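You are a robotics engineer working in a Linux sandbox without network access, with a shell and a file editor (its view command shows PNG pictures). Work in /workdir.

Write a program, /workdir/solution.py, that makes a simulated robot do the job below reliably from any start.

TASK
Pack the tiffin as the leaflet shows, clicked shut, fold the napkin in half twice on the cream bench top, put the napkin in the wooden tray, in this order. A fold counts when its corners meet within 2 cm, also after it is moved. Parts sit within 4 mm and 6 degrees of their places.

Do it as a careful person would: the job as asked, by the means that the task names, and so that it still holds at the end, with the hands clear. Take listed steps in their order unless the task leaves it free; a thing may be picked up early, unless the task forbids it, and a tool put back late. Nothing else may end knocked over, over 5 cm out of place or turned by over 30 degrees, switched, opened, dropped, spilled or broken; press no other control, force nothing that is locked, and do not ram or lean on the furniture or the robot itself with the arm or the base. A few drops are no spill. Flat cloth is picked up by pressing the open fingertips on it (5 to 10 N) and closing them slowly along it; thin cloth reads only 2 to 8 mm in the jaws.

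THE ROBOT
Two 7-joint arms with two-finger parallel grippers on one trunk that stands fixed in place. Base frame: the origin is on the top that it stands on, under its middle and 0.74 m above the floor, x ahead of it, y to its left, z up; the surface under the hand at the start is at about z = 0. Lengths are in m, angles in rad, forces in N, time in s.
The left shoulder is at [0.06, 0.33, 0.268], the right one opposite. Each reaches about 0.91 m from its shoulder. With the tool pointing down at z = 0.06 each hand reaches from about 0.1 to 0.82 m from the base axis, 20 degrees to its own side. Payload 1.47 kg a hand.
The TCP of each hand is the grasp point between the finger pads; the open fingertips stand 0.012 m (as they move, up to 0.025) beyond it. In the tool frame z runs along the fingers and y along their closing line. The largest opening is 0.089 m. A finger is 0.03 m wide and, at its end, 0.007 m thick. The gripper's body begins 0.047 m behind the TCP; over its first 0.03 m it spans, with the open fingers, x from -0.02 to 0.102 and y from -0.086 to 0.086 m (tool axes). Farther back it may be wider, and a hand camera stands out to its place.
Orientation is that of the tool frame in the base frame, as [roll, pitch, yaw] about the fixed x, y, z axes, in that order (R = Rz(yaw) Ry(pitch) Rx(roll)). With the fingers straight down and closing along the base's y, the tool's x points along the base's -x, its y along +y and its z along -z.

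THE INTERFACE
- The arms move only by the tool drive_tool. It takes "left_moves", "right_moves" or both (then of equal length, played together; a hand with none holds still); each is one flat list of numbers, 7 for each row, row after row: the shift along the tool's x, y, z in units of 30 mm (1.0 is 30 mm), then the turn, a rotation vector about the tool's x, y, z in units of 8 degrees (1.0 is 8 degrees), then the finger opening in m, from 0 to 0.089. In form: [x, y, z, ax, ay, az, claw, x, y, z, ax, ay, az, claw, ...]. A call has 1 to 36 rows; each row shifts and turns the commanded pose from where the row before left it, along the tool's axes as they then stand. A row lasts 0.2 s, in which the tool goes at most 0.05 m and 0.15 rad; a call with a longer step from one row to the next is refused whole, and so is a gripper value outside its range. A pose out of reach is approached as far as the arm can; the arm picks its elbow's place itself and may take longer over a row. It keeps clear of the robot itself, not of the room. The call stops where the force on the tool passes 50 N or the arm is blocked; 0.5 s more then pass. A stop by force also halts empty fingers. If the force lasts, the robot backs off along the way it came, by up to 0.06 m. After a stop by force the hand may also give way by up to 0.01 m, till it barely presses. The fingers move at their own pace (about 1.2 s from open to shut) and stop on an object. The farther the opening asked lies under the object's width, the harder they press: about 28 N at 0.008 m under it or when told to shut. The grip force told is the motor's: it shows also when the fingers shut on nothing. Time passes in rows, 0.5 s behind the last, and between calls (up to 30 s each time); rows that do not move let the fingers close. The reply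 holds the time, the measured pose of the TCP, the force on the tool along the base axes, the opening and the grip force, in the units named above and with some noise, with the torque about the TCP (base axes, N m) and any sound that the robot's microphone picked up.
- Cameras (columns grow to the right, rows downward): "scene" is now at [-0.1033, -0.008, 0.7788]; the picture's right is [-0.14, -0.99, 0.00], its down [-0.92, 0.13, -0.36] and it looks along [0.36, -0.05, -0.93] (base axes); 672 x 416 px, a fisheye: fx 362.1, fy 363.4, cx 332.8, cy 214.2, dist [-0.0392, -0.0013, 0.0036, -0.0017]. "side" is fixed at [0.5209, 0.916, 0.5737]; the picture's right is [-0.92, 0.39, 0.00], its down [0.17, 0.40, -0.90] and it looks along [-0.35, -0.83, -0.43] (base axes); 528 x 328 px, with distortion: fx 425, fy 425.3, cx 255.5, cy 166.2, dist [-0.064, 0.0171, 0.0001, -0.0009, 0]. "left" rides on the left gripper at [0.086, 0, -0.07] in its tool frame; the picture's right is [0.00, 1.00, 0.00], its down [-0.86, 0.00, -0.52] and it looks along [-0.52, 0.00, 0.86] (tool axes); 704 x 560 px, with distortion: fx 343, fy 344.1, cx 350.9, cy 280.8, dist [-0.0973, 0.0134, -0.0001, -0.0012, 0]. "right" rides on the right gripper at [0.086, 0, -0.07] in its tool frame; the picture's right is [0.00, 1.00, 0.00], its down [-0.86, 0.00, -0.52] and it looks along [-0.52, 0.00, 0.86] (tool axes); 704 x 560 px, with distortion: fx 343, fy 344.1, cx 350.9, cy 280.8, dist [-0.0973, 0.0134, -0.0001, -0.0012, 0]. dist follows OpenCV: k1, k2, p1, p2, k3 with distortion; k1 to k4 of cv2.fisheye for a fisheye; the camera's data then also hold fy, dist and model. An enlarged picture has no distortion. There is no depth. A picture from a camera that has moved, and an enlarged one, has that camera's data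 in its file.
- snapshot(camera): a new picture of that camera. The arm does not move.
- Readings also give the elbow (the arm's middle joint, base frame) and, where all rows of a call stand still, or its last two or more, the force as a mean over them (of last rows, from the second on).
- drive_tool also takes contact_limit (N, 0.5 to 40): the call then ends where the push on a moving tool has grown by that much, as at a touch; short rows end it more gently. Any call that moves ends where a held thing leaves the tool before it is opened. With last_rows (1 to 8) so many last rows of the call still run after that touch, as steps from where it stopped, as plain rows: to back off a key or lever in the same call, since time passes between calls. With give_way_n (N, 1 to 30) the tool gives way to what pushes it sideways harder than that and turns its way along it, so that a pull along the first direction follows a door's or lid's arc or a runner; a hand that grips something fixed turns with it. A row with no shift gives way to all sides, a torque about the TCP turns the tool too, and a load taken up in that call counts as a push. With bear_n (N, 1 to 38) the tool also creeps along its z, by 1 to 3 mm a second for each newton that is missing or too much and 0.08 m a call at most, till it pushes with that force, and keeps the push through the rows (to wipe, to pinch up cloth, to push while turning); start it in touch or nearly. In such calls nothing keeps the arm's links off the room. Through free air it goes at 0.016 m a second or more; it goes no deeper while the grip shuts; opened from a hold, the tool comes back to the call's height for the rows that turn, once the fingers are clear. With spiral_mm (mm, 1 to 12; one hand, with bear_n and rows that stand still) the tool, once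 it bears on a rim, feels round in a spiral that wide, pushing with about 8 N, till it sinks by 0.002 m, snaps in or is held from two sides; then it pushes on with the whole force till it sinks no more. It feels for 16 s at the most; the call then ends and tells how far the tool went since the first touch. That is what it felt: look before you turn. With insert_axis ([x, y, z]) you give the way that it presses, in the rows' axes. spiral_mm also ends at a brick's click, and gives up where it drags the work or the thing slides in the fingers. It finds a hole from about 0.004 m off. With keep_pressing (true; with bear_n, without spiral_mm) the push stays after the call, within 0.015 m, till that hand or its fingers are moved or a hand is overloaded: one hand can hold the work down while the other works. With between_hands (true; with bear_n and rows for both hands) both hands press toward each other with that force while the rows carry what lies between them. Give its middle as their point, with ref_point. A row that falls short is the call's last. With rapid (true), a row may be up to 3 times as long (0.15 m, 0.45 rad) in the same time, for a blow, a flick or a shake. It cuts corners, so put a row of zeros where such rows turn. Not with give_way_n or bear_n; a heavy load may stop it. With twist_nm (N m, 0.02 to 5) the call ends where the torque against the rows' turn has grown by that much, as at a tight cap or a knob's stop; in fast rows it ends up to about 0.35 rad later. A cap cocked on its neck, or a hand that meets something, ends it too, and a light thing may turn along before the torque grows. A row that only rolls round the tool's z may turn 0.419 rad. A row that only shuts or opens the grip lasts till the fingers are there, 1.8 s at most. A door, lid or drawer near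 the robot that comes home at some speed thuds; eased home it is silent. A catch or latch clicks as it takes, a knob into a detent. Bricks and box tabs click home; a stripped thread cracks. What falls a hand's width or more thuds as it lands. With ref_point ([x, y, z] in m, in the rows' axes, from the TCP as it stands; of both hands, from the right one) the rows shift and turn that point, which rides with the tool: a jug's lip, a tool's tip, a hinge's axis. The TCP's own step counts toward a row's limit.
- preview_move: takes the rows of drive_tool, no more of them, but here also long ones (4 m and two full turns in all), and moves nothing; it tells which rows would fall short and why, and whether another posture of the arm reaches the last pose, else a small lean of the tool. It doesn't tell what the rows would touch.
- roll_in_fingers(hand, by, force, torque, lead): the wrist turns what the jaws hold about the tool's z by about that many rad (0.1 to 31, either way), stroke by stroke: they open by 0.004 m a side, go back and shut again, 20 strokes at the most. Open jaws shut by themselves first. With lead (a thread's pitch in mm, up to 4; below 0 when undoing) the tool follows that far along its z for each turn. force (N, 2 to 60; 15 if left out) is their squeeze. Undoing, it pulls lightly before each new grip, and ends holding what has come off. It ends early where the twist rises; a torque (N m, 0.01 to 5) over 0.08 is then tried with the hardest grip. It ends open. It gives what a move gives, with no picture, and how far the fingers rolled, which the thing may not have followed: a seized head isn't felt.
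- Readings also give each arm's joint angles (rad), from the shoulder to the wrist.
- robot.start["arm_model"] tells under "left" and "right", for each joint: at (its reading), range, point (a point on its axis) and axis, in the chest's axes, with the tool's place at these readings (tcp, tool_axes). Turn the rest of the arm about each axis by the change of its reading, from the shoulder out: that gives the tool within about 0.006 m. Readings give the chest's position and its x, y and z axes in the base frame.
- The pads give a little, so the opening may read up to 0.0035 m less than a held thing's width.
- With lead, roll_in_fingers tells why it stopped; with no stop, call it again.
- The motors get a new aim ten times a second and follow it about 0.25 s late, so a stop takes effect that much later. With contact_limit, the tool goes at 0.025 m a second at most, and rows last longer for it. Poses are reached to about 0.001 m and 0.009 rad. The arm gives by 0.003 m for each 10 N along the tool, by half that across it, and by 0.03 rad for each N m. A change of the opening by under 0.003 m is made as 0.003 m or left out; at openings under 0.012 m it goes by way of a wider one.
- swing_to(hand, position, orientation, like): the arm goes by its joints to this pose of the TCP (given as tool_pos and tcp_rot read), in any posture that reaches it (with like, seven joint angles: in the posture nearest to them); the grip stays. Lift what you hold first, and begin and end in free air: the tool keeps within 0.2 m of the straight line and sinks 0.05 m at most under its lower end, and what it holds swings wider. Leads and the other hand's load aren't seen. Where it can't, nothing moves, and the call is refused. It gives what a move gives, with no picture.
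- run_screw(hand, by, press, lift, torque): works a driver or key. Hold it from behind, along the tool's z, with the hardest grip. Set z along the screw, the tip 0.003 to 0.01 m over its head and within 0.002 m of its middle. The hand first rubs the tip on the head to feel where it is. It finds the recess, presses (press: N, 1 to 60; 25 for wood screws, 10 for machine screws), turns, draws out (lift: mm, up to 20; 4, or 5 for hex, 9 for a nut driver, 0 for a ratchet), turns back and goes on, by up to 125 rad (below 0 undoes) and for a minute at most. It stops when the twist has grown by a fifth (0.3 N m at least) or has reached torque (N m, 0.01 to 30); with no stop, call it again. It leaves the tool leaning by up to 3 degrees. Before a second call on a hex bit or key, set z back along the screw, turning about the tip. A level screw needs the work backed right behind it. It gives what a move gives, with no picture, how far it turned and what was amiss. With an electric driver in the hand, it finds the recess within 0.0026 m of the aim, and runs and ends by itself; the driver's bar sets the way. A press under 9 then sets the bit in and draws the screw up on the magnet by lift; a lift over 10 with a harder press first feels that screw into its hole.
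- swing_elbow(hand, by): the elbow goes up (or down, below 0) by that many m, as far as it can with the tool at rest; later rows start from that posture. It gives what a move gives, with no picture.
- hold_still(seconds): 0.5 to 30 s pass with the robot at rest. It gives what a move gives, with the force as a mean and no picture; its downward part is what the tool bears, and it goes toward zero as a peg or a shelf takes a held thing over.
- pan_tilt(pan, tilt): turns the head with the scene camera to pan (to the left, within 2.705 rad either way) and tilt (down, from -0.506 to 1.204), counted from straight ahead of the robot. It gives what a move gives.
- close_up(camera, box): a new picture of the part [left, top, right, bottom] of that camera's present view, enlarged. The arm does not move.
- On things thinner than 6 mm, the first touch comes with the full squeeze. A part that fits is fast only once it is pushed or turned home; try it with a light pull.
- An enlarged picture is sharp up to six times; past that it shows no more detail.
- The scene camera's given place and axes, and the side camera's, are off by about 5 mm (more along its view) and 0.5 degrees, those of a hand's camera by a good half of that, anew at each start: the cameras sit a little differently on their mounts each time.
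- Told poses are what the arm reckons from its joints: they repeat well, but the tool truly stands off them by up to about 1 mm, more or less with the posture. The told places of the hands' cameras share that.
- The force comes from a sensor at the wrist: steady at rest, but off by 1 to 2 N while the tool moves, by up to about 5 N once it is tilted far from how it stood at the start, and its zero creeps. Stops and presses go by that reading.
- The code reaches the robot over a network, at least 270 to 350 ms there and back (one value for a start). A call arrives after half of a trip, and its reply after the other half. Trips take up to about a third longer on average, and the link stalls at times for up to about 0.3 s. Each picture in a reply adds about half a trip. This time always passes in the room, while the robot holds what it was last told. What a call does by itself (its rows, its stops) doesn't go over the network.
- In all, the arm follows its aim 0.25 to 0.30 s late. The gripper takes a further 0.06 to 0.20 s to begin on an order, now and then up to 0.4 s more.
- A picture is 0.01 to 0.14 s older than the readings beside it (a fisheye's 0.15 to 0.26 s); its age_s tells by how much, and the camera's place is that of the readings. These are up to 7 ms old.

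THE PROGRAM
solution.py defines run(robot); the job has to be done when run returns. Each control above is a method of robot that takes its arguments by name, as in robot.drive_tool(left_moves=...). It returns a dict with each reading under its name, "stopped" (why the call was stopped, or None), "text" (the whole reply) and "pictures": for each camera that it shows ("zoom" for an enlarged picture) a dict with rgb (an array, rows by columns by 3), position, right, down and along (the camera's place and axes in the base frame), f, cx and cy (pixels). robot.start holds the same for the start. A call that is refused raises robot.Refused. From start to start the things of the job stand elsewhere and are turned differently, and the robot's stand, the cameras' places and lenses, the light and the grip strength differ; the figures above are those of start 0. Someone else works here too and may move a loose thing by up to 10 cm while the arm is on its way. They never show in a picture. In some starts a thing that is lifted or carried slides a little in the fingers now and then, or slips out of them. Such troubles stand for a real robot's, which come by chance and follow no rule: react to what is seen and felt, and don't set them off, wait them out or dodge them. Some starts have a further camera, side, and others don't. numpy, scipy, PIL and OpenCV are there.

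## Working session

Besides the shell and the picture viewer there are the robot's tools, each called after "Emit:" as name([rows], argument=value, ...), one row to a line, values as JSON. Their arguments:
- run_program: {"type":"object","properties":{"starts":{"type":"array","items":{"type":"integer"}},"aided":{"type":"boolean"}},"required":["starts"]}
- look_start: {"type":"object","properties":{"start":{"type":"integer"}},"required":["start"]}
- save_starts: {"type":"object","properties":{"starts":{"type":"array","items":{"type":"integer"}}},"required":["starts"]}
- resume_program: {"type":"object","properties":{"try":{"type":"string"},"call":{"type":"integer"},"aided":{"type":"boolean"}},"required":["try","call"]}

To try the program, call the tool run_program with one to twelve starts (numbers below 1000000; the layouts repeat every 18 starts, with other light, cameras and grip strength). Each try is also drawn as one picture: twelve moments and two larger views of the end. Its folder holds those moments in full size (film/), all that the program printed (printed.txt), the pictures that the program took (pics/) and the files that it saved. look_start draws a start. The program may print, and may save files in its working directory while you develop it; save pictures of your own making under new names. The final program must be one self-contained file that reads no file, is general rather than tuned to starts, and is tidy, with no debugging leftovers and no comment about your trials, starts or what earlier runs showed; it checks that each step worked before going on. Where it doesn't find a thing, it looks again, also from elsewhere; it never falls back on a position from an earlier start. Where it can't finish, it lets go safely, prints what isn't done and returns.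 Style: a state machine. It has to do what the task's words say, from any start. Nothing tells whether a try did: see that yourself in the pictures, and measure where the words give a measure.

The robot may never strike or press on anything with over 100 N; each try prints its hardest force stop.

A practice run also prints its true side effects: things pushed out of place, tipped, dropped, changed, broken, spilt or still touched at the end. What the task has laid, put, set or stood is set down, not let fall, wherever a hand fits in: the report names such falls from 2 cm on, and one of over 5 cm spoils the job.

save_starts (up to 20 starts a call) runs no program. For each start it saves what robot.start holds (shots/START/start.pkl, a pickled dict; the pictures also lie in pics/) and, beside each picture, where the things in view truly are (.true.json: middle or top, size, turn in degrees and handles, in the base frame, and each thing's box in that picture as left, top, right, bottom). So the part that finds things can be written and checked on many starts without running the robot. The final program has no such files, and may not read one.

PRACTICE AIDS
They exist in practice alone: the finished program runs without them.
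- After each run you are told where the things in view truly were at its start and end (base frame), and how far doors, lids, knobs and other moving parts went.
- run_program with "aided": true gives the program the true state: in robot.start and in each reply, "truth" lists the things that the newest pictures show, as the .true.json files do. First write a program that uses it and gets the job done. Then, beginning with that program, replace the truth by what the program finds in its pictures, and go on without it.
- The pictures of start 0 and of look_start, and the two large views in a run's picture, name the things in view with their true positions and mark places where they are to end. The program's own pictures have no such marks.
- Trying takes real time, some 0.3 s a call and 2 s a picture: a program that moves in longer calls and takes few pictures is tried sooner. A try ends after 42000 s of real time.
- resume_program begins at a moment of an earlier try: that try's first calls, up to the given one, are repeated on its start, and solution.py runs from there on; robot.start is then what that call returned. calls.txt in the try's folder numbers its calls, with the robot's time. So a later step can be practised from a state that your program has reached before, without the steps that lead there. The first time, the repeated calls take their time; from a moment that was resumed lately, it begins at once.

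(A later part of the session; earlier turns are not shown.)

```bash
cd /workdir && wc -l src/*.py && cat src/10_base.py src/30_move.py
```

```text
  132 src/10_base.py
  280 src/20_see.py
  410 src/30_move.py
   51 src/35_eyes.py
  122 src/45_gingham.py
  270 src/60_napkin.py
 1265 total
"""Packs the tiffin, folds the napkin twice and puts it in the tray.

Every thing is found in the robot's own pictures by fitting a model of its
outline. Arm moves are planned against a model of the robot and of what was
seen. The job is a state machine; each state checks its result before the
next one starts. Lengths are in m, angles in rad, poses are 4 x 4 matrices.
"""
from dataclasses import dataclass
from itertools import islice, product

import cv2
import numpy as np
from scipy.spatial.transform import Rotation

DEG = np.pi / 180
X, Y, Z = np.eye(3)


class Setback(Exception):
    """A step did not work out and may be tried again."""


class Slipped(Setback):
    """The held thing is no longer in the fingers."""


# ---------------------------------------------------------------- geometry
# These functions take single values or whole arrays of them.

def norm(vectors):
    return np.sqrt(np.einsum('...i,...i', vectors, vectors))


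def unit(vectors):
    return vectors / (norm(vectors)[..., None] + 1e-12)


def vector(x, y, z=0.0):
    return np.stack(np.broadcast_arrays(x, y, z), -1).astype(float)


def towards(yaw):
    return vector(np.cos(yaw), np.sin(yaw))


def heading(direction):
    return np.arctan2(direction[..., 1], direction[..., 0])


def wrap(angle):
    return (angle + np.pi) % (2 * np.pi) - np.pi


def shift(offset):
    offset = np.asarray(offset, float)
    frame = np.tile(np.eye(4), offset.shape[:-1] + (1, 1))
    frame[..., :offset.shape[-1], 3] = offset
    return frame


def turn(axis, angle):
    cross = np.zeros(np.shape(axis)[:-1] + (4, 4))
    cross[..., [2, 0, 1], [1, 2, 0]], cross[..., [1, 2, 0], [2, 0, 1]] = axis, -axis
    angle = np.asarray(angle)[..., None, None]
    return np.eye(4) + np.sin(angle) * cross + (1 - np.cos(angle)) * (cross @ cross)


def spin(rotation_vector):
    return turn(unit(rotation_vector), norm(rotation_vector))


def spin_of(frame):
    return Rotation.from_matrix(frame[..., :3, :3].reshape(-1, 3, 3)).as_rotvec().reshape(frame.shape[:-2] + (3,))


def pose(position, axes):
    frame = shift(position)
    frame[:3, :3] = axes
    return frame


def upright(position, yaw):
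    return shift(position) @ turn(Z, yaw)


def place_of(frame):
    return frame[..., :3, 3].copy()


def yaw_of(frame):
    return heading(frame[..., :3, 0])


def turn_of(frame):
    return shift(-place_of(frame)) @ frame


def inverse(frame):
    return turn_of(frame).swapaxes(-1, -2) @ shift(-place_of(frame))


def apply(frame, points):
    points = np.asarray(points, float) @ frame[..., :3, :3].swapaxes(-1, -2)
    return points + (place_of(frame)[..., None, :] if points.ndim == frame.ndim else place_of(frame))


def raised(frame, height):
    return shift(vector(0, 0, height)) @ frame


def apart(first, second):
    return norm(place_of(first) - place_of(second))


def blend(first, last, share):
    step = inverse(first) @ last
    return first @ shift(share * place_of(step)) @ spin(share * spin_of(step))


def pointing(yaw, pitch=0.0):
    """Fingers down, camera on the yaw side; with pitch the fingers lean to that side."""
    return turn(Z, yaw) @ turn(X, np.pi) @ turn(Y, pitch)


def finger_length(width):
    """How far the fingertips stand beyond the TCP at this opening."""
    return 0.0255 - 2.6 * (width - 0.018) ** 2


def by_tips(frame, width):
    """The tool pose that has the middle of its fingertips in this frame."""
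    return frame @ shift(vector(0, 0, -finger_length(width)))

# ------------------------------------------------------------------ moving

OPEN = 0.089
CAMERA = np.array([0.086, 0.0, -0.07])
CAMERA_PITCH = 31 * DEG
REST = {'left': shift((0.33, 0.48, 0.38)) @ pointing(30 * DEG, 15 * DEG),
        'right': shift((0.32, -0.31, 0.39)) @ pointing(0, 15 * DEG)}

# Bodies are filled with balls: rows of x, y, z and radius.
NOBODY = np.array([[0, 0, 9.0, 0]])
MAST = np.array([[0, 0, 0.03, 0.055], [0, 0, 0.08, 0.04], [0.055, 0, 0.085, 0.03]]
                + [[-0.22 * (z - 0.08), 0, z, 0.025] for z in np.arange(0.12, 0.7, 0.04)])
PALM = np.array([[0, y, -0.071, 0.024] for y in (-0.03, 0, 0.03)]
                + [[0, y, -0.1, 0.03] for y in (-0.023, 0.023)]
                + [[0, y, -0.132, 0.036] for y in (-0.015, 0.015)]
                + [[0.088, 0, -0.073, 0.021], [0.058, 0, -0.1, 0.013], [-0.045, 0, -0.1, 0.018],
                   [-0.045, 0, -0.125, 0.018], [0, 0, -0.17, 0.043], [0, 0, -0.21, 0.046], [0, 0, -0.255, 0.05]])


def hand_balls(width):
    tip, half = finger_length(width), width / 2
    finger = [[x, half + 0.0035, tip - 0.0035, 0.0035] for x in (-0.006, 0.006)]
    finger += [[x, half + 0.005, tip - back, 0.005] for x in (-0.01, 0, 0.01) for back in (0.014, 0.024)]
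    finger += [[x, half + 0.007, tip - 0.038, 0.008] for x in (-0.008, 0.008)]
    finger += [[0, half + 0.012, tip - 0.058, 0.015], [0, 0.8 * half + 0.03, tip - 0.07, 0.014],
               [0, 0.6 * half + 0.046, tip - 0.082, 0.014]]
    return np.vstack([finger, np.array(finger) * [1, -1, 1, 1], PALM])


def balls_at(centres, radii):
    return np.concatenate([centres, np.broadcast_to(radii, centres.shape[:-1])[..., None]], -1)


def moved_balls(frame, balls):
    return balls_at(apply(frame, balls[:, :3]), balls[:, 3])


def joined(*bodies):
    return np.concatenate(bodies, -2)


def ball_gap(first, second):
    a, b = first[..., :3], second[..., :3]
    squares = norm(a)[..., None] ** 2 + norm(b)[..., None, :] ** 2 - 2 * a @ b.swapaxes(-1, -2)
    return (np.sqrt(abs(squares)) - first[..., 3:] - second[..., None, :, 3]).min((-1, -2))


def in_pieces(ways, step, angle):
    """Ways, which are lists of poses, cut alike into short, straight pieces."""
    ways = [np.broadcast_arrays(*way) for way in ways]
    fine = [[way[0]] for way in ways]
    for goals in list(zip(*ways))[1:]:
        starts = [way[-1] for way in fine]
        count = max(max(apart(a, b).max() / step, norm(spin_of(inverse(a) @ b)).max() / angle)
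                    for a, b in zip(starts, goals))
        for way, start, goal in zip(fine, starts, goals):
            way += [blend(start, goal, share) for share in np.linspace(0, 1, int(count) + 2)[1:]]
    return fine


def choices(*values):
    """Every combination of the values, as one flat array for each of them."""
    return [some.ravel() for some in np.meshgrid(*values, indexing='ij')]


def best_of(gaps, merits, complaint):
    """The number of the choice with the most merit among those that have clearance."""
    if not (gaps > 0).any():
        raise Setback(complaint)
    return np.where(gaps > 0, merits, -np.inf).argmax()


def outside(aside, above):
    """The distance from a body's side and top taken together, below 0 inside it."""
    return np.hypot(np.maximum(aside, 0), np.maximum(above, 0)) + np.minimum(np.maximum(aside, above), 0)


def local(frame, points):
    return np.moveaxis(apply(inverse(frame), points), -1, 0)


def as_moves(rows):
    """Each arm's rows of (pose, opening) in the robot's own form."""
    moves = {}
    for arm, some in rows.items():
        goals = np.array([arm.aim] + [goal for goal, _ in some])
        steps = inverse(goals[:-1]) @ goals[1:]
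        moves[arm.name + '_moves'] = np.c_[place_of(steps) / 0.03, spin_of(steps) / (8 * DEG),
                                           [opening for _, opening in some]]
    return moves


class Room:
    """What the arms must keep clear of: the bench, upright tubes, the tray, the leaflet and the walls."""

    def __init__(self):
        self.tubes = {'stands': [(0, 0, -1, 0.056, 0.012), (0.06, 0.33, -1, 0.065, 0.012),
                                 (0.06, -0.33, -1, 0.065, 0.012)]}
        self.leaflet = self.tray = self.board = None
        self.front, self.right = 0.64, -0.43

    def gaps(self, points, ignore=()):
        gaps = [self.front - points[..., 0], points[..., 1] - self.right]
        for x, y, inner, outer, top in (tube for name in self.tubes if name not in ignore for tube in self.tubes[name]):
            away = np.hypot(points[..., 0] - x, points[..., 1] - y)
            gaps.append(outside(np.maximum(away - outer, inner - away), points[..., 2] - top))
        if self.tray is not None and 'tray' not in ignore:
            x, y, z = local(self.tray, points)
            beyond = outside(abs(x) - TRAY_HALF, abs(y) - TRAY_HALF)
            gaps.append(outside(np.maximum(beyond, -beyond - TRAY_WALL), z - TRAY_TOP))
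        if self.leaflet is not None:
            x, y, z = local(self.leaflet, points)
            before = z * np.sin(LEAFLET_LEAN) - x * np.cos(LEAFLET_LEAN)
            gaps.append(np.max([before, abs(y) - LEAFLET_HALF, z - LEAFLET_TOP], axis=0))
        return np.min(gaps, axis=0)

    def gap(self, balls, ignore=()):
        over_bench = np.where(balls[..., 3] < 0.012, 1.0, balls[..., 2] - BOARD_TOP)
        return (np.minimum(self.gaps(balls[..., :3], ignore), over_bench) - balls[..., 3]).min(-1)

    def free_top(self, points, ignore=()):
        """How far points on the bench lie from everything that stands on it."""
        gaps = [self.gaps(points * [1, 1, 0], ignore)]
        for name, frame, half in (('tray', self.tray, (TRAY_HALF, TRAY_HALF)), ('board', self.board, BOARD_HALF)):
            if frame is not None and name not in ignore:
                x, y, _ = local(frame, points)
                gaps.append(outside(abs(x) - half[0], abs(y) - half[1]))
        return np.min(gaps, axis=0)


class Arm:
    """One arm: its kinematics, its newest readings and the pose that it was last told."""

    def __init__(self, name, start):
        model, chest = start['arm_model'][name], np.array(start['chest position'])
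        self.name = name
        self.at, self.limits = np.array(model['at']), np.array(model['range']) + [0.1, -0.1]
        self.pivots, self.axes = np.array(model['point']) + chest, unit(np.array(model['axis']))
        self.tool = pose(model['tcp'] + chest, Rotation.from_matrix(np.array(model['tool_axes']).T).as_matrix())
        self.shoulder, self.sense = self.pivots[0], np.sign(self.axes[0, 2])
        self.read(start)
        self.aim, self.opening = self.pose, min(self.width, OPEN)
        self.load = np.zeros((0, 4))

    def read(self, reply):
        value = {key[len(self.name) + 1:]: reply[key] for key in reply if key.startswith(self.name + '_')}
        self.pose = pose(value['tool_pos'], Rotation.from_euler('xyz', value['tcp_rot']).as_matrix())
        self.joints, self.force = np.array(value['joint angles']), np.array(value['force'])
        self.width = value['grip_width']

    def chain(self, joints):
        """The tool pose, and a point and the direction of each joint's axis."""
        turns = turn(self.axes, joints - self.at)
        turns[..., :3, 3] = self.pivots - np.einsum('...ij,...j', turns[..., :3, :3], self.pivots)
        for i in range(1, 7):
            turns[..., i, :, :] = turns[..., i - 1, :, :] @ turns[..., i, :, :]
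        pivots, axes = (np.einsum('...ij,...j', turns[..., :3, :3], some) for some in (self.pivots, self.axes))
        return turns[..., 6, :, :] @ self.tool, pivots + place_of(turns), axes

    def solve(self, goals, seeds):
        """Joint angles near the seeds for a row of goals, and which of them reach their goal."""
        joints, missed, busy = seeds.copy(), np.ones(len(seeds)), np.arange(len(seeds))
        for _ in range(30):
            tool, pivots, axes = self.chain(joints[busy])
            error = np.c_[place_of(goals[busy]) - place_of(tool), 0.3 * spin_of(goals[busy] @ inverse(tool))]
            effects = np.concatenate([np.cross(axes, place_of(tool)[:, None] - pivots), 0.3 * axes], -1)
            weights = np.linalg.solve(effects.swapaxes(1, 2) @ effects + 1e-4 * np.eye(6), error[..., None])
            step = (effects @ weights)[..., 0]
            size, missed[busy] = abs(step).max(1), norm(error)
            joints[busy] = np.clip(joints[busy] + step / np.maximum(1, 2 * size[:, None]), *self.limits.T)
            busy = busy[size > 0.004]
            if not len(busy):
                break
        return joints, missed < 0.002

    def seeds(self, goals, swing):
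        """Rough joint angles for a row of goals, with the elbow swung aside so far."""
        wrists = apply(goals, -0.2 * Z) - self.shoulder
        near = norm(wrists[:, :2]) < 0.27
        seeds = np.array([0, 0, 0, 2.0, 0, 1.1, 0]) + np.outer(near, [0, -0.5, 0, 0.6, 0, 0, 0])
        seeds[:, 2] = swing * (0.6 + 0.3 * near)
        seeds[:, 0] = self.sense * heading(wrists) - seeds[:, 2]
        seeds[:, 6] = np.clip(self.sense * yaw_of(inverse(self.chain(seeds)[0]) @ goals), -2.8, 2.8)
        return seeds

    def balls(self, joints, width):
        """Balls for the column, the upper arm, the forearm and the hand with its load."""
        tool, pivots, axes = self.chain(joints)
        (shoulder, bend, elbow, wrist), axes = np.moveaxis(pivots, -2, 0)[1:5], np.moveaxis(axes, -2, 0)
        forward, inward = axes[4] * np.sign((axes[4] * (wrist - elbow)).sum(-1, keepdims=True)), self.sense * axes[1]
        column = [shoulder * [1, 1, 0] + z * Z for z in (0.03, 0.08, 0.13, 0.18, 0.23)]
        column += [shoulder + side * inward for side in (-0.04, 0, 0.05, 0.095)]
        upper = [shoulder + share * (bend - shoulder) + side * inward
                 for share, side in ((0.2, 0.095), (0.4, 0.07), (0.5, 0), (0.7, 0), (0.9, 0))]
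        upper += [elbow + side * axes[3] for side in (-0.035, 0.035)]
        fore = [wrist - back * forward for back in (0.14, 0.2, 0.26)]
        fore += [wrist - back * forward + side * axes[5] for back in (0, 0.07) for side in (-0.035, 0.035)]
        return (balls_at(np.stack(column, -2), 0.051), balls_at(np.stack(upper, -2), [0.052] * 5 + [0.06] * 2),
                balls_at(np.stack(fore, -2), 0.05), moved_balls(tool, np.vstack([hand_balls(width), self.load])))

    def body(self, joints=None, width=None):
        return joined(*(self.balls(self.joints, self.width) if joints is None else self.balls(joints, width)))


class Mover:
    """Plans and makes the moves of both arms."""

    def __init__(self, robot):
        self.robot = robot
        self.arms = self.left, self.right = Arm('left', robot.start), Arm('right', robot.start)
        self.room = Room()
        self.heard, self.aloof = '', 0.125

    def call(self, control, **arguments):
        try:
            reply = getattr(self.robot, control)(**arguments)
        except self.robot.Refused as refusal:
            raise Setback(f'{control} was refused: {refusal}') from None
        for arm in self.arms:
            if arm.name + '_tool_pos' in reply:
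                arm.read(reply)
        self.heard += ' '.join(line for line in reply['text'].splitlines() if line.startswith('heard'))
        return reply

    def other(self, arm):
        return self.right if arm is self.left else self.left

    def gap(self, arm, joints, width, ignore, partner):
        """The least clearance of the arm in these postures; its hand may come closer than its links."""
        column, upper, fore, hand = arm.balls(joints, width)
        links = joined(upper, fore)
        return np.min([self.room.gap(hand, ignore), self.room.gap(links) - 0.01,
                       ball_gap(hand, joined(column, upper)) - 0.02, ball_gap(hand, MAST) - 0.012,
                       ball_gap(links, MAST) - 0.015, ball_gap(fore, column) + 0.01,
                       ball_gap(joined(links, hand), partner) - 0.016,
                       ball_gap(hand, np.r_[self.other(arm).shoulder, self.aloof][None])], axis=0)

    def trace(self, arm, way, width, ignore=(), partner=None, enough=0.015):
        """Follows a way whose poses are rows of choices. Gives each choice's clearance and joint angles."""
        way = np.array([goals if goals.ndim == 3 else goals[None] for goals in way])
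        partner = self.other(arm).body() if partner is None else partner
        partner = np.broadcast_to(partner, way.shape[:2] + partner.shape[-2:])
        best, traces = np.full(way.shape[1], -1.0), np.zeros(way.shape[:2] + (7,))
        for swing in (0, 1, -1):
            gaps, joints = np.where(best < enough, 1.0, -1.0), np.zeros_like(traces)
            for i, goals in enumerate(way):
                live = gaps > np.maximum(best, 0)
                if not live.any():
                    break
                seeds = joints[i - 1, live] if i else arm.seeds(goals[live], swing)
                joints[i, live], reached = arm.solve(goals[live], seeds)
                found = np.where(reached, self.gap(arm, joints[i, live], width, ignore, partner[i, live]), -1)
                gaps[live] = np.minimum(gaps[live], found)
            better = gaps > np.where(best > 0, best + 0.003, 0)
            best[better], traces[:, better] = gaps[better], joints[:, better]
        return best, traces

    def plan(self, arm, way, width, ignore=(), partner=None):
        """For each choice of way: its clearance, below 0 where there is none, and the posture to begin in."""
        gaps, traces = self.trace(arm, in_pieces([way], 0.08, 0.5)[0], width, ignore, partner)
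        return gaps, traces[0]

    def plan_both(self, ways, width, ignore=()):
        """The same for both arms moving side by side."""
        left_way, right_way = map(np.array, in_pieces(ways, 0.1, 0.6))
        gaps, left = self.trace(self.left, left_way, width, ignore, NOBODY)
        live, right = gaps > 0, np.zeros_like(left)
        both, right[:, live] = self.trace(self.right, right_way[:, live], width, ignore,
                                          self.left.body(left[:, live], width))
        gaps[live] = np.minimum(gaps[live], both)
        return gaps, np.stack([left[0], right[0]], 1)

    def choose(self, way, width, merits, complaint, ignore=()):
        """The arm, the best choice of way for it and the posture to begin in. The other arm goes to rest."""
        plans = [self.plan(arm, way, width, ignore, self.resting_body(self.other(arm))) for arm in self.arms]
        gaps, postures = map(np.array, zip(*plans))
        busy = np.array([[0.005 * (apart(arm.pose, REST[arm.name]) > 0.01)] for arm in self.arms])
        which, best = divmod(best_of(gaps, merits + np.minimum(gaps, 0.015) + busy, complaint), gaps.shape[1])
        self.rest(self.arms[1 - which])
        return self.arms[which], best, postures[which, best]

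    def rows(self, rows, **options):
        """Plays rows of (pose, opening) for one arm or both. Tells whether a touch ended them."""
        moves = as_moves(rows)
        stopped = None
        for first in range(0, len(next(iter(moves.values()))), 36):
            part = {key: some[first:first + 36].ravel().tolist() for key, some in moves.items()}
            stopped = self.call('drive_tool', **part, **options)['stopped']
            for arm, some in rows.items():
                arm.aim, arm.opening = some[:first + 36][-1]
            if stopped:
                break
        missed = any(apart(arm.pose, arm.aim) > 0.01 for arm in rows)
        if stopped or missed or 'bear_n' in options:
            for arm in rows:
                arm.aim = shift(-0.0003 * arm.force) @ arm.pose
        return self.judge(stopped, missed and 'bear_n' not in options, touch='contact_limit' in options)

    @staticmethod
    def judge(stopped, missed, touch=False):
        if stopped and 'left the tool' in stopped:
            raise Slipped('it slipped out of the fingers')
        if stopped and touch and 'force on the tool changed' in stopped:
            return True
        if stopped or missed:
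            raise Setback(f'a move fell short ({stopped or "out of reach"})')
        return False

    def drive(self, ways, step=0.035, **options):
        """Moves one arm or both in straight lines through their goals, side by side."""
        fine = in_pieces([[arm.aim, *way] for arm, way in ways.items()], step, 0.12)
        return self.rows({arm: [(goal, arm.opening) for goal in way[1:]] for arm, way in zip(ways, fine)}, **options)

    def allows(self, ways):
        """Asks the robot whether it can go these ways."""
        fine = in_pieces([[arm.aim, *way] for arm, way in ways.items()], 0.1, 0.6)
        moves = as_moves({arm: [(goal, arm.opening) for goal in way[1:37]] for arm, way in zip(ways, fine)})
        reply = self.call('preview_move', **{key: some.ravel().tolist() for key, some in moves.items()})
        return 'fall short' not in reply['text']

    def go(self, arm, *goals, **options):
        return self.drive({arm: goals}, **options)

    def lift(self, arm, height, **options):
        return self.go(arm, raised(arm.aim, height), **options)

    def feel(self, arm, goal, force=4, step=0.002):
        """Creeps to the goal. Tells whether the hand touched something on the way."""
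        return self.go(arm, goal, step=step, contact_limit=force)

    def grip(self, arm, opening):
        if opening != arm.opening:
            self.rows({arm: [(arm.aim, opening)] * 2})

    def swing(self, arm, goal, joints):
        """Moves by the joints. Tells whether the robot agreed to it."""
        angles = Rotation.from_matrix(goal[:3, :3]).as_euler('xyz')
        try:
            reply = self.call('swing_to', hand=arm.name, position=goal[:3, 3].tolist(),
                              orientation=angles.tolist(), like=joints.tolist())
        except Setback:
            return False
        missed = apart(arm.pose, goal) > 0.01
        arm.aim = arm.pose if missed or reply['stopped'] else goal
        self.judge(reply['stopped'], missed)
        return True

    def swing_stops(self, arm, first, last, margin, ignore):
        """The postures that split a swing into pieces that keep near their lines; None if it isn't clear."""
        count = int(abs(last - first).max() / 0.07) + 3
        way = np.linspace(first, last, count)
        margins = np.minimum(0.002 * np.minimum(np.arange(count), np.arange(count)[::-1]) - 0.004, margin)
        if (self.gap(arm, way, arm.opening, ignore, self.other(arm).body()) < margins)[1:-1].any():
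            return None
        tools = place_of(arm.chain(way)[0])
        bulge = norm(np.cross(tools - tools[0], unit(tools[-1] - tools[0]))).max()
        sag = min(tools[0, 2], tools[-1, 2]) - tools[:, 2].min()
        return list(np.linspace(first, last, int(max(bulge / 0.12, sag / 0.03)) + 2)[1:])

    def routes(self, arm, goal, joints, ignore):
        """Clear ways to the goal, the plainest first: how far to rise, the postures to swing to, how far to sink."""
        heights, partner = np.array([0, 0.05, 0.1, 0.16, 0.24]), self.other(arm).body()
        ends = []
        for frame, posture in ((arm.pose, arm.joints), (goal, joints)):
            postures, reached = arm.solve(raised(frame, heights), np.tile(posture, (5, 1)))
            clear = (reached & (self.gap(arm, postures, arm.opening, ignore, partner) > -0.005)) | (heights == 0)
            ends.append(list(zip(heights, postures[np.logical_and.accumulate(clear)])))
        pairs = sorted(product(*ends), key=lambda pair: pair[0][0] + pair[1][0])
        detours = np.random.default_rng(0).normal(size=(40, 7)) * np.linspace(0.15, 0.7, 40)[:, None]
        for margin, asides in ((0.02, [None]), (0.01, [None]), (0.01, detours), (0.002, [None])):
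            for aside, ((rise, first), (drop, last)) in product(asides, pairs[::1 if len(asides) == 1 else 4]):
                vias = [] if aside is None else [np.clip((first + last) / 2 + aside, *arm.limits.T)]
                legs = [self.swing_stops(arm, a, b, margin, ignore) for a, b in zip([first] + vias, vias + [last])]
                if None not in legs:
                    yield rise, sum(legs, []), drop

    def travel(self, arm, goal, joints=None, ignore=()):
        """Swings to the goal through free air, by another way where one is refused."""
        if joints is None:
            (gap,), (joints,) = self.plan(arm, [goal], arm.opening, ignore)
            if gap <= 0:
                raise Setback('a pose is out of reach')
        for tried in range(6):
            route = next(islice(self.routes(arm, goal, joints, ignore), tried * tried, None), None)
            if route is None:
                break
            rise, postures, drop = route
            if rise:
                self.lift(arm, rise)
            goals = [arm.chain(posture)[0] for posture in postures[:-1]] + [raised(goal, drop)]
            if all(self.swing(arm, *stop) for stop in zip(goals, postures)):
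                if drop:
                    self.go(arm, goal)
                return
        raise Setback('there is no clear way for the arm')

    def rest(self, arm):
        if apart(arm.pose, REST[arm.name]) > 0.01:
            self.travel(arm, REST[arm.name])

    def resting_body(self, arm):
        goals = REST[arm.name][None]
        return arm.body(arm.solve(goals, arm.seeds(goals, 0))[0][0], OPEN)


def viewing(point, yaw, distance, lean):
    """The tool pose whose camera stands on the yaw side of the point and looks at it, leaning so far."""
    eye = upright(point, yaw) @ shift(vector(distance * np.sin(lean), 0, distance * np.cos(lean)))
    return eye @ pointing(0, CAMERA_PITCH - lean - 13 * DEG) @ shift(-CAMERA)
```

```bash
cd /workdir && cat src/60_napkin.py
```

```text
# ------------------------------------------------------ folding the napkin
# A hem's frame lies in its middle, with x across the cloth. A pin is the place of the inner
# fingertip, with x out toward the hem. Ways are rows of (across, height, roll) in a hem's frame.

CORNERS = upright((0, -SIDE / 2), 0), upright((0, SIDE / 2), -np.pi / 2)
SIDES = (-1, -1), (1, 1), (1, -1)
DEPTH, HALF, NIP = 0.035, 0.13, 0.028
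END_DEPTH, END_INSET, END_NIP = 0.026, 0.062, 0.042
CREASE_DEPTH, CREASE_NIP = 0.032, 0.05
HANG = (-0.06, 0.3)
LAY = [(0.15, 0.17), (0.15, 0.125)]
BACK = (0.12, 0.1)
LAND = [(0.06, 0.07, -0.25), (0.027, 0.04, -0.45), (0.027, 0.025, -0.45), (DEPTH, 0.008, -0.45), (DEPTH, 0.005)]
STOW = [(0.19, 0.17), (0.185, 0.135), (0.045, 0.025), (CREASE_DEPTH, 0.012)]


def pin_on(hem, across, height=0.0, roll=0.0, aside=0.0):
    return hem @ upright(vector(across, aside, height), np.pi) @ turn(Y, roll)


def pin_at(corner, index):
    """Where to pinch a corner that is to become a hem's first or second."""
    return pin_on(raised(corner.pose, -corner.pose[2, 3]) @ inverse(CORNERS[index]), DEPTH, aside=(2 * index - 1) * HALF)


def hem_between(first, second):
    return upright((first + second) * [0.5, 0.5, 0], heading(second - first) - np.pi / 2)


def jaws(pin, side, width=0.0, height=0.0, roll=0.0):
    """The tool pose with one fingertip over the pin's origin and the other one out along its x."""
    frame = raised(pin, height) @ turn(Y, roll) @ shift(vector(width / 2, 0))
    return by_tips(frame @ pointing(side * np.pi / 2), width)


def eased(arm, pin):
    """The pin leaning so that the wrist comes to a handier distance from the shoulder; level on the bench."""
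    point = place_of(pin)
    outward = (point - arm.shoulder) * [1, 1, 0]
    lean = np.clip(3 * (norm(outward) - 0.45), 0, 0.5) * np.clip(point[..., 2] / 0.1 - 0.4, 0, 1)
    return shift(point) @ turn(np.cross(unit(outward), Z), lean) @ turn_of(pin)


class Folder:
    """Spreads the napkin, folds it and carries it."""

    def __init__(self, mover, eyes):
        self.mover, self.eyes, self.room = mover, eyes, mover.room
        self.sites = {}

    def press(self, holds, widths, force, roll=0.0):
        """Bears on the cloth at each hand's pin and side while the outer finger moves through the widths."""
        self.mover.drive({arm: [jaws(*hold, widths[0], 0.006, roll)] for arm, hold in holds.items()}, step=0.015)
        widths = [widths[0]] * 7 + widths + [widths[-1]] * 2
        self.mover.rows({arm: [(jaws(*hold, width, 0.006, roll), width) for width in widths]
                         for arm, hold in holds.items()}, bear_n=force)

    def pinch(self, holds, width, roll=0.0):
        self.mover.drive({arm: [jaws(*hold, width, 0.03, roll)] for arm, hold in holds.items()}, step=0.02)
        self.press(holds, [*np.linspace(width, 0.012, int(width / 0.004)), 0], 7.5, roll)
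        self.mover.rows({arm: [(jaws(*hold, 0, 0.008, roll), 0)] * 3 for arm, hold in holds.items()})
        self.note('w', [arm.width for arm in holds])
        if min(arm.width for arm in holds) < 0.001:
            raise Setback('the fingers closed on no cloth')

    def sharpen(self, camera, frame, kinds, reach):
        """The flat corner near this pose, from an enlarged picture."""
        middle = apply(frame, (0.015, 0.015, 0))
        gingham = Gingham(self.eyes.close_up(camera, middle, 0.07 + reach), middle, 0.08 + reach)
        return gingham.corner_near(frame, kinds, reach)

    def look_down(self, point, radius, distance, height=0.002):
        self.mover.rest(self.mover.left)
        view = self.eyes.look_at(self.mover.right, point, radius, distance)
        return Gingham(view, point, radius, height)

    def inspect(self):
        """Looks down on the napkin. Gives its picture and its flat corners."""
        gingham = self.look_down(self.middle, 0.27, 0.42)
        self.middle = gingham.cloth().mean(0) * [1, 1, 0]
        return gingham, [corner for corner in gingham.corners()[:4] if corner.score > 0.65]

    def over_site(self, site, sides, points, half=HALF):
        """Both arms' ways along the points, so far to either side of the site's middle."""
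        splay = np.maximum(HALF - half, 0) / 0.15
        return [[jaws(eased(arm, pin_on(site, *point, aside=end * half) @ turn(X, end * splay)), side)
                 for point in points] for arm, end, side in zip(self.mover.arms, (-1, 1), sides)]

    def over_pins(self, pins, sides, heights):
        return [[jaws(eased(arm, raised(pin, height)), side, NIP) for height in heights]
                for arm, pin, side in zip(self.mover.arms, pins, sides)]

    def best_site(self, sides):
        """Where the once folded sheet has most room, with the hands' cameras on these sides."""
        outline = np.vstack([rectangle(0.075 * X, half, SIDE / 2, 7)[:, :3] for half in (0.08, 0.025)])
        run_up = vector(-0.05, np.linspace(-0.15, 0.15, 11))
        x, y, yaw = choices(np.arange(0.14, 0.48, 0.015), self.room.tray[1, 3] + np.arange(0.1, 0.6, 0.015),
                            np.arange(-160, -30, 10) * DEG)
        sites = upright(vector(x, y), yaw)
        sites = sites[self.room.free_top(apply(sites, 0.075 * X)) > 0.07]
        room = (np.minimum(self.room.free_top(apply(sites, outline)).min(1), 0.02)
                + 0.3 * np.minimum(self.room.free_top(apply(sites, run_up)).min(1), 0.03))
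        sites, room = sites[np.argsort(-room)[:600]], np.sort(room)[::-1][:600]
        points = [HANG, *LAY, (0.16, 0.03), LAY[1], *LAND[1::2], (DEPTH - 0.015, 0)]
        gaps = self.mover.plan_both(self.over_site(sites, sides, points), NIP)[0]
        merits = np.where(gaps > 0, np.minimum(gaps, 0.02) + room + 0.02, -1)
        return sites[merits.argmax()], merits.max()

    def both(self, ways, **options):
        return self.mover.drive(dict(zip(self.mover.arms, ways)), **options)

    def round_trip(self, site, sides, pins):
        """Both arms' ways from the site to the pins, and back with the cloth."""
        ways = zip(self.over_site(site, sides, [HANG]), self.over_pins(pins, sides, (0.22, 0, 0.22)),
                   self.over_site(site, sides, [HANG], np.minimum(apart(*pins) / 2, HALF)),
                   self.over_site(site, sides, [HANG, *LAY, (DEPTH, 0.005)]))
        return [sum(way, []) for way in ways]

    def reach_for(self, pins, merits, width, ignore):
        """Brings both hands over the best of these pairs of pins, by way of the site. Gives its number."""
        mover, plans = self.mover, []
        for sides in SIDES:
            site, merit = self.sites.get(sides) or self.sites.setdefault(sides, self.best_site(sides))
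            gaps = mover.plan_both(self.over_pins(pins, sides, [0]), width + 0.006, ignore)[0]
            some = np.argsort(np.where(gaps > 0, -merits - np.minimum(gaps, 0.02), np.inf))[:300]
            gaps, postures = mover.plan_both(self.round_trip(site, sides, pins[:, some]), width, ignore)
            plans += [(merit + merits[i] + 3 * min(gap, 0.012), i, site, sides, posture)
                      for i, gap, posture in zip(some, gaps, postures) if gap > 0.002 and merit > 0]
        if not plans:
            raise Setback('the hands find no room to take the napkin')
        _, best, self.site, self.sides, postures = max(plans, key=lambda plan: plan[0])
        ways = self.round_trip(self.site, self.sides, pins[:, best])
        mover.rest(mover.left)
        mover.rows({arm: [(arm.aim, width)] * 2 for arm in mover.arms})
        for i in (1, 0):
            mover.travel(mover.arms[i], ways[i][0], postures[i])
        self.note('site', mm(self.site[:2, 3]), round(yaw_of(self.site) / DEG), self.sides, mm(place_of(pins[:, best])[:, :2]))
        if not mover.allows(dict(zip(mover.arms, ways))):
            mover.aloof, self.sites = mover.aloof + 0.015, {}
            raise Setback('the arms would get in each other\'s way')
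        self.both(self.over_pins(pins[:, best], self.sides, [0.22, 0.14]))
        return best

    def move_along(self, points, site=None, **options):
        return self.both(self.over_site(self.site if site is None else site, self.sides, points, self.half), **options)

    def hang(self, pins, width):
        """Pinches the napkin, lifts it over the site and draws it taut. Tells whether both hands hold it."""
        self.pinch(dict(zip(self.mover.arms, zip(pins, self.sides))), width)
        self.both(self.over_pins(pins, self.sides, [0.22]), step=0.03)
        self.half = min(apart(*pins) / 2, HALF - 0.01)
        self.move_along([HANG], step=0.03)
        self.half = HALF + 0.015
        taut = self.move_along([HANG], step=0.001, contact_limit=2.5)
        span = norm(np.subtract(*(apply(arm.pose, finger_length(0) * Z) for arm in self.mover.arms)))
        self.half = min(span / 2 - 0.002, HALF + 0.003)
        self.note('hang', taut, round(span / 2, 4))
        return taut

    def lay_out(self):
        """Lets the rest of the trailing napkin down behind its flat part."""
        self.move_along([(0.16, 0.03)], step=0.015)
        self.mover.rows({arm: [(arm.aim, 0.04)] * 3 for arm in self.mover.arms})
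        self.move_along([*LAY[::-1], HANG])
        self.middle = apply(self.site, 0.075 * X)

    def spread(self, gingham, corners, ignore):
        """Hangs the napkin from two points at its edge, as near to corners as can be, and lays it out."""
        points = gingham.rim(0.02)
        points = points[self.room.free_top(points, ignore) > 0.02]
        first, second = choices(*[np.arange(len(points))] * 2)
        across = points[second] - points[first]
        merits = np.minimum(norm(across), 0.25)
        nears = [np.clip(1 - norm(points - place_of(corner.pose)) / 0.12, 0, 1) for corner in corners]
        for corner, near in zip(corners, nears):
            merits += (near[first] + near[second]) * (0.07 + 0.02 * np.cos(4 * (heading(across) - yaw_of(corner.pose))))
            merits += sum(0.08 * near[first] * also[second] for other, also in zip(corners, nears) if corner.precedes(other))
        keep = np.flatnonzero((norm(across) > 0.13) & (norm(across) < 0.34) & (abs(wrap(heading(across) + 0.5)) < 2))
        keep = np.repeat(keep[np.argsort(-merits[keep])[:300]], 10)
        twists, leans = np.random.default_rng(0).uniform([[[-0.6]], [[-0.15]]], [[[0.6]], [[0.45]]], (2, 2, len(keep)))
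        pins = (upright(points[[first[keep], second[keep]]], heading(across[keep]) + np.pi / 2 + twists)
                @ turn(X, leans * [[-1], [1]]) @ shift(-0.018 * X))
        merits = merits[keep] - 0.02 * (twists ** 2 + 3 * leans ** 2).sum(0)
        self.hang(pins[:, self.reach_for(pins, merits, 0.036, ignore)], 0.036)
        self.move_along([HANG, *LAY], step=0.015)
        self.lay_out()

    def first_fold(self, pairs):
        """Hangs the napkin from two corners, lays half of it on the bench and brings the rest back over that."""
        arms = self.mover.arms
        pins = np.array([[pin_at(corner, i) for i, corner in enumerate(pair)] for pair in pairs]).swapaxes(0, 1)
        held = pairs[self.reach_for(pins, np.array([0.1 * (a.score + b.score) for a, b in pairs]), NIP, ())]
        held = [self.sharpen(arm.name, corner.pose, [corner.hems], 0.02) for arm, corner in zip(arms, held)]
        taut = self.hang([pin_at(corner, i) for i, corner in enumerate(held)], NIP)
        self.move_along([HANG, *LAY, BACK], step=0.015)
        kinds = [[kind for kind in HEMS if kind[i] != corner.hems[i] and kind[1 - i] == corner.hems[1 - i]]
                 for i, corner in enumerate(held)]
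        under = [self.sharpen(arm.name, self.site @ place, kind, 0.04) for arm, place, kind in zip(arms, CORNERS, kinds)]
        self.sheet = hem_between(*(place_of(corner.pose) for corner in under))
        self.note('under', [round(float(k.score), 2) for k in under], mm(apart(*[k.pose for k in under])), mm(apply(inverse(self.site), place_of(self.sheet)))[:2])
        if not taut or min(corner.score for corner in under) < 0.55:
            self.lay_out()
            raise Setback('the napkin did not lie flat for its first fold')
        self.move_along(LAND, self.sheet, step=0.012)
        self.note('back')
        self.press({arm: (pin_on(self.sheet, DEPTH, aside=end * self.half), side)
                    for arm, end, side in zip(arms, (-1, 1), self.sides)}, [0, 0.012, 0.016, 0.02, 0.024, NIP], 5)
        self.move_along([(DEPTH + 0.014 - NIP, 0.08), HANG], self.sheet)
        self.middle = apply(self.sheet, 0.075 * X)
        gingham = self.look_down(self.middle, 0.2, 0.32)
        self.tops = [gingham.face(low.pose, high.hems) for low, high in zip(under, held)]
        self.unders, overhangs = under, [gingham.overhang(top) for top in self.tops]
        self.note('done', [round(float(k.score), 2) for k in self.tops], mm(overhangs), mm([apply(inverse(self.sheet), place_of(k.pose))[:2] for k in self.tops]))

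    def take(self, way, pins, sides, width, roll, merits, complaint, ignore=()):
        """Sweeps the edge at the best of the pins into the fingers, to go on that way. Gives the arm and the choice."""
        way = [jaws(pins, sides, width, 0.1), jaws(pins, sides, width), *way]
        arm, best, posture = self.mover.choose(way, width, merits, complaint, ignore)
        self.mover.grip(arm, width)
        self.mover.travel(arm, way[0][best], posture)
        self.pinch({arm: (pins[best], sides[best])}, width, roll)
        return arm, best

    def second_fold(self):
        """Pinches both layers at one end and lays them on the other end."""
        corners = np.array([place_of(top.pose) + place_of(low.pose) for top, low in zip(self.tops, self.unders)]) / 2
        ends, sides = choices((0, 1), (1, -1))
        hems = upright(corners * [1, 1, 0], yaw_of(self.sheet)) @ upright(END_INSET * X, np.array([1, -1]) * np.pi / 2)
        pins, landings = pin_on(hems[ends], END_DEPTH), pin_on(hems[1 - ends], END_DEPTH)
        heights = np.sin(np.linspace(0, np.pi, 9)[1:])
        shares = (1 - np.cos(np.linspace(0, np.pi, 9)[1:])) / 2
        arc = [jaws(shift(share * (place_of(landings) - place_of(pins))) @ pins, sides, 0, 0.01 + 0.105 * height)
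               for share, height in zip(shares, heights)]
        arm, best = self.take(arc + [jaws(landings, -sides, 0.06, 0.01)], pins, sides, END_NIP, 2 * DEG, 0,
                              'there is no room for the second fold')
        self.mover.go(arm, *[goals[best] for goals in arc], step=0.015)
        self.note('over', arm.name, ends[best], sides[best])
        self.mover.rows({arm: [(arm.aim, width) for width in (0.02, 0.04, 0.06, 0.075, 0.075, 0.075)]})
        self.mover.lift(arm, 0.1)
        end = ends[best]
        self.crease = hems[1 - end] @ upright(SIDE / 2 * X, np.pi)
        self.middle = apply(self.crease, 0.075 * X)
        gingham = self.look_down(self.middle, 0.14, 0.28, 0.004)
        self.top = gingham.face(self.tops[1 - end].pose, self.unders[end].hems[::-1])
        self.note('done2', round(float(self.top.score), 2), mm(gingham.overhang(self.top)), mm(apply(inverse(self.sheet), place_of(self.top.pose))[:2]))
        x, y, _ = local(self.crease, gingham.cloth())
        self.crease = self.crease @ shift((np.quantile(x[abs(y) < 0.03], 0.005), 0))
        self.note('crease', mm(np.quantile(x[abs(y) < 0.03], 0.005)))

    def stow(self):
        """Takes the folded napkin by its thick crease and trails it into the tray."""
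        yaws, sides = choices(np.arange(4) * np.pi / 2, (1, -1))
        places = self.room.tray @ turn(Z, yaws) @ shift((-0.064, 0, TRAY_FLOOR))
        creases = np.broadcast_to(self.crease, places.shape)
        way = [jaws(pin_on(creases, *point), sides) for point in ((0.05, 0.07), (0.09, 0.18))]
        way += [jaws(pin_on(places, *point), sides) for point in STOW]
        arm, best = self.take(way + [jaws(pin_on(places, CREASE_DEPTH), sides, 0.04, 0.012)], pin_on(creases, CREASE_DEPTH),
                              sides, CREASE_NIP, 2.5 * DEG, -0.004 * abs(wrap(yaw_of(places) - yaw_of(creases))),
                              'there is no way to the tray')
        self.mover.go(arm, *[goals[best] for goals in way[:3]], step=0.025)
        self.note('hung', arm.name)
        self.mover.go(arm, *[goals[best] for goals in way[3:]], step=0.012)
        pin = pin_on(places[best], *STOW[-1])
        self.mover.rows({arm: [(jaws(pin, sides[best], width), width) for width in (0.012, 0.025, 0.04, 0.04, 0.04)]})
        self.mover.lift(arm, 0.1)
        self.middle = apply(places[best], 0.075 * X)
        gingham = self.look_down(self.middle, 0.14, 0.28, TRAY_FLOOR + 0.004)
        top = gingham.face(places[best] @ inverse(self.crease) @ self.top.pose, self.top.hems)
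        self.note('done3', round(float(top.score), 2), mm(gingham.overhang(top)))
```

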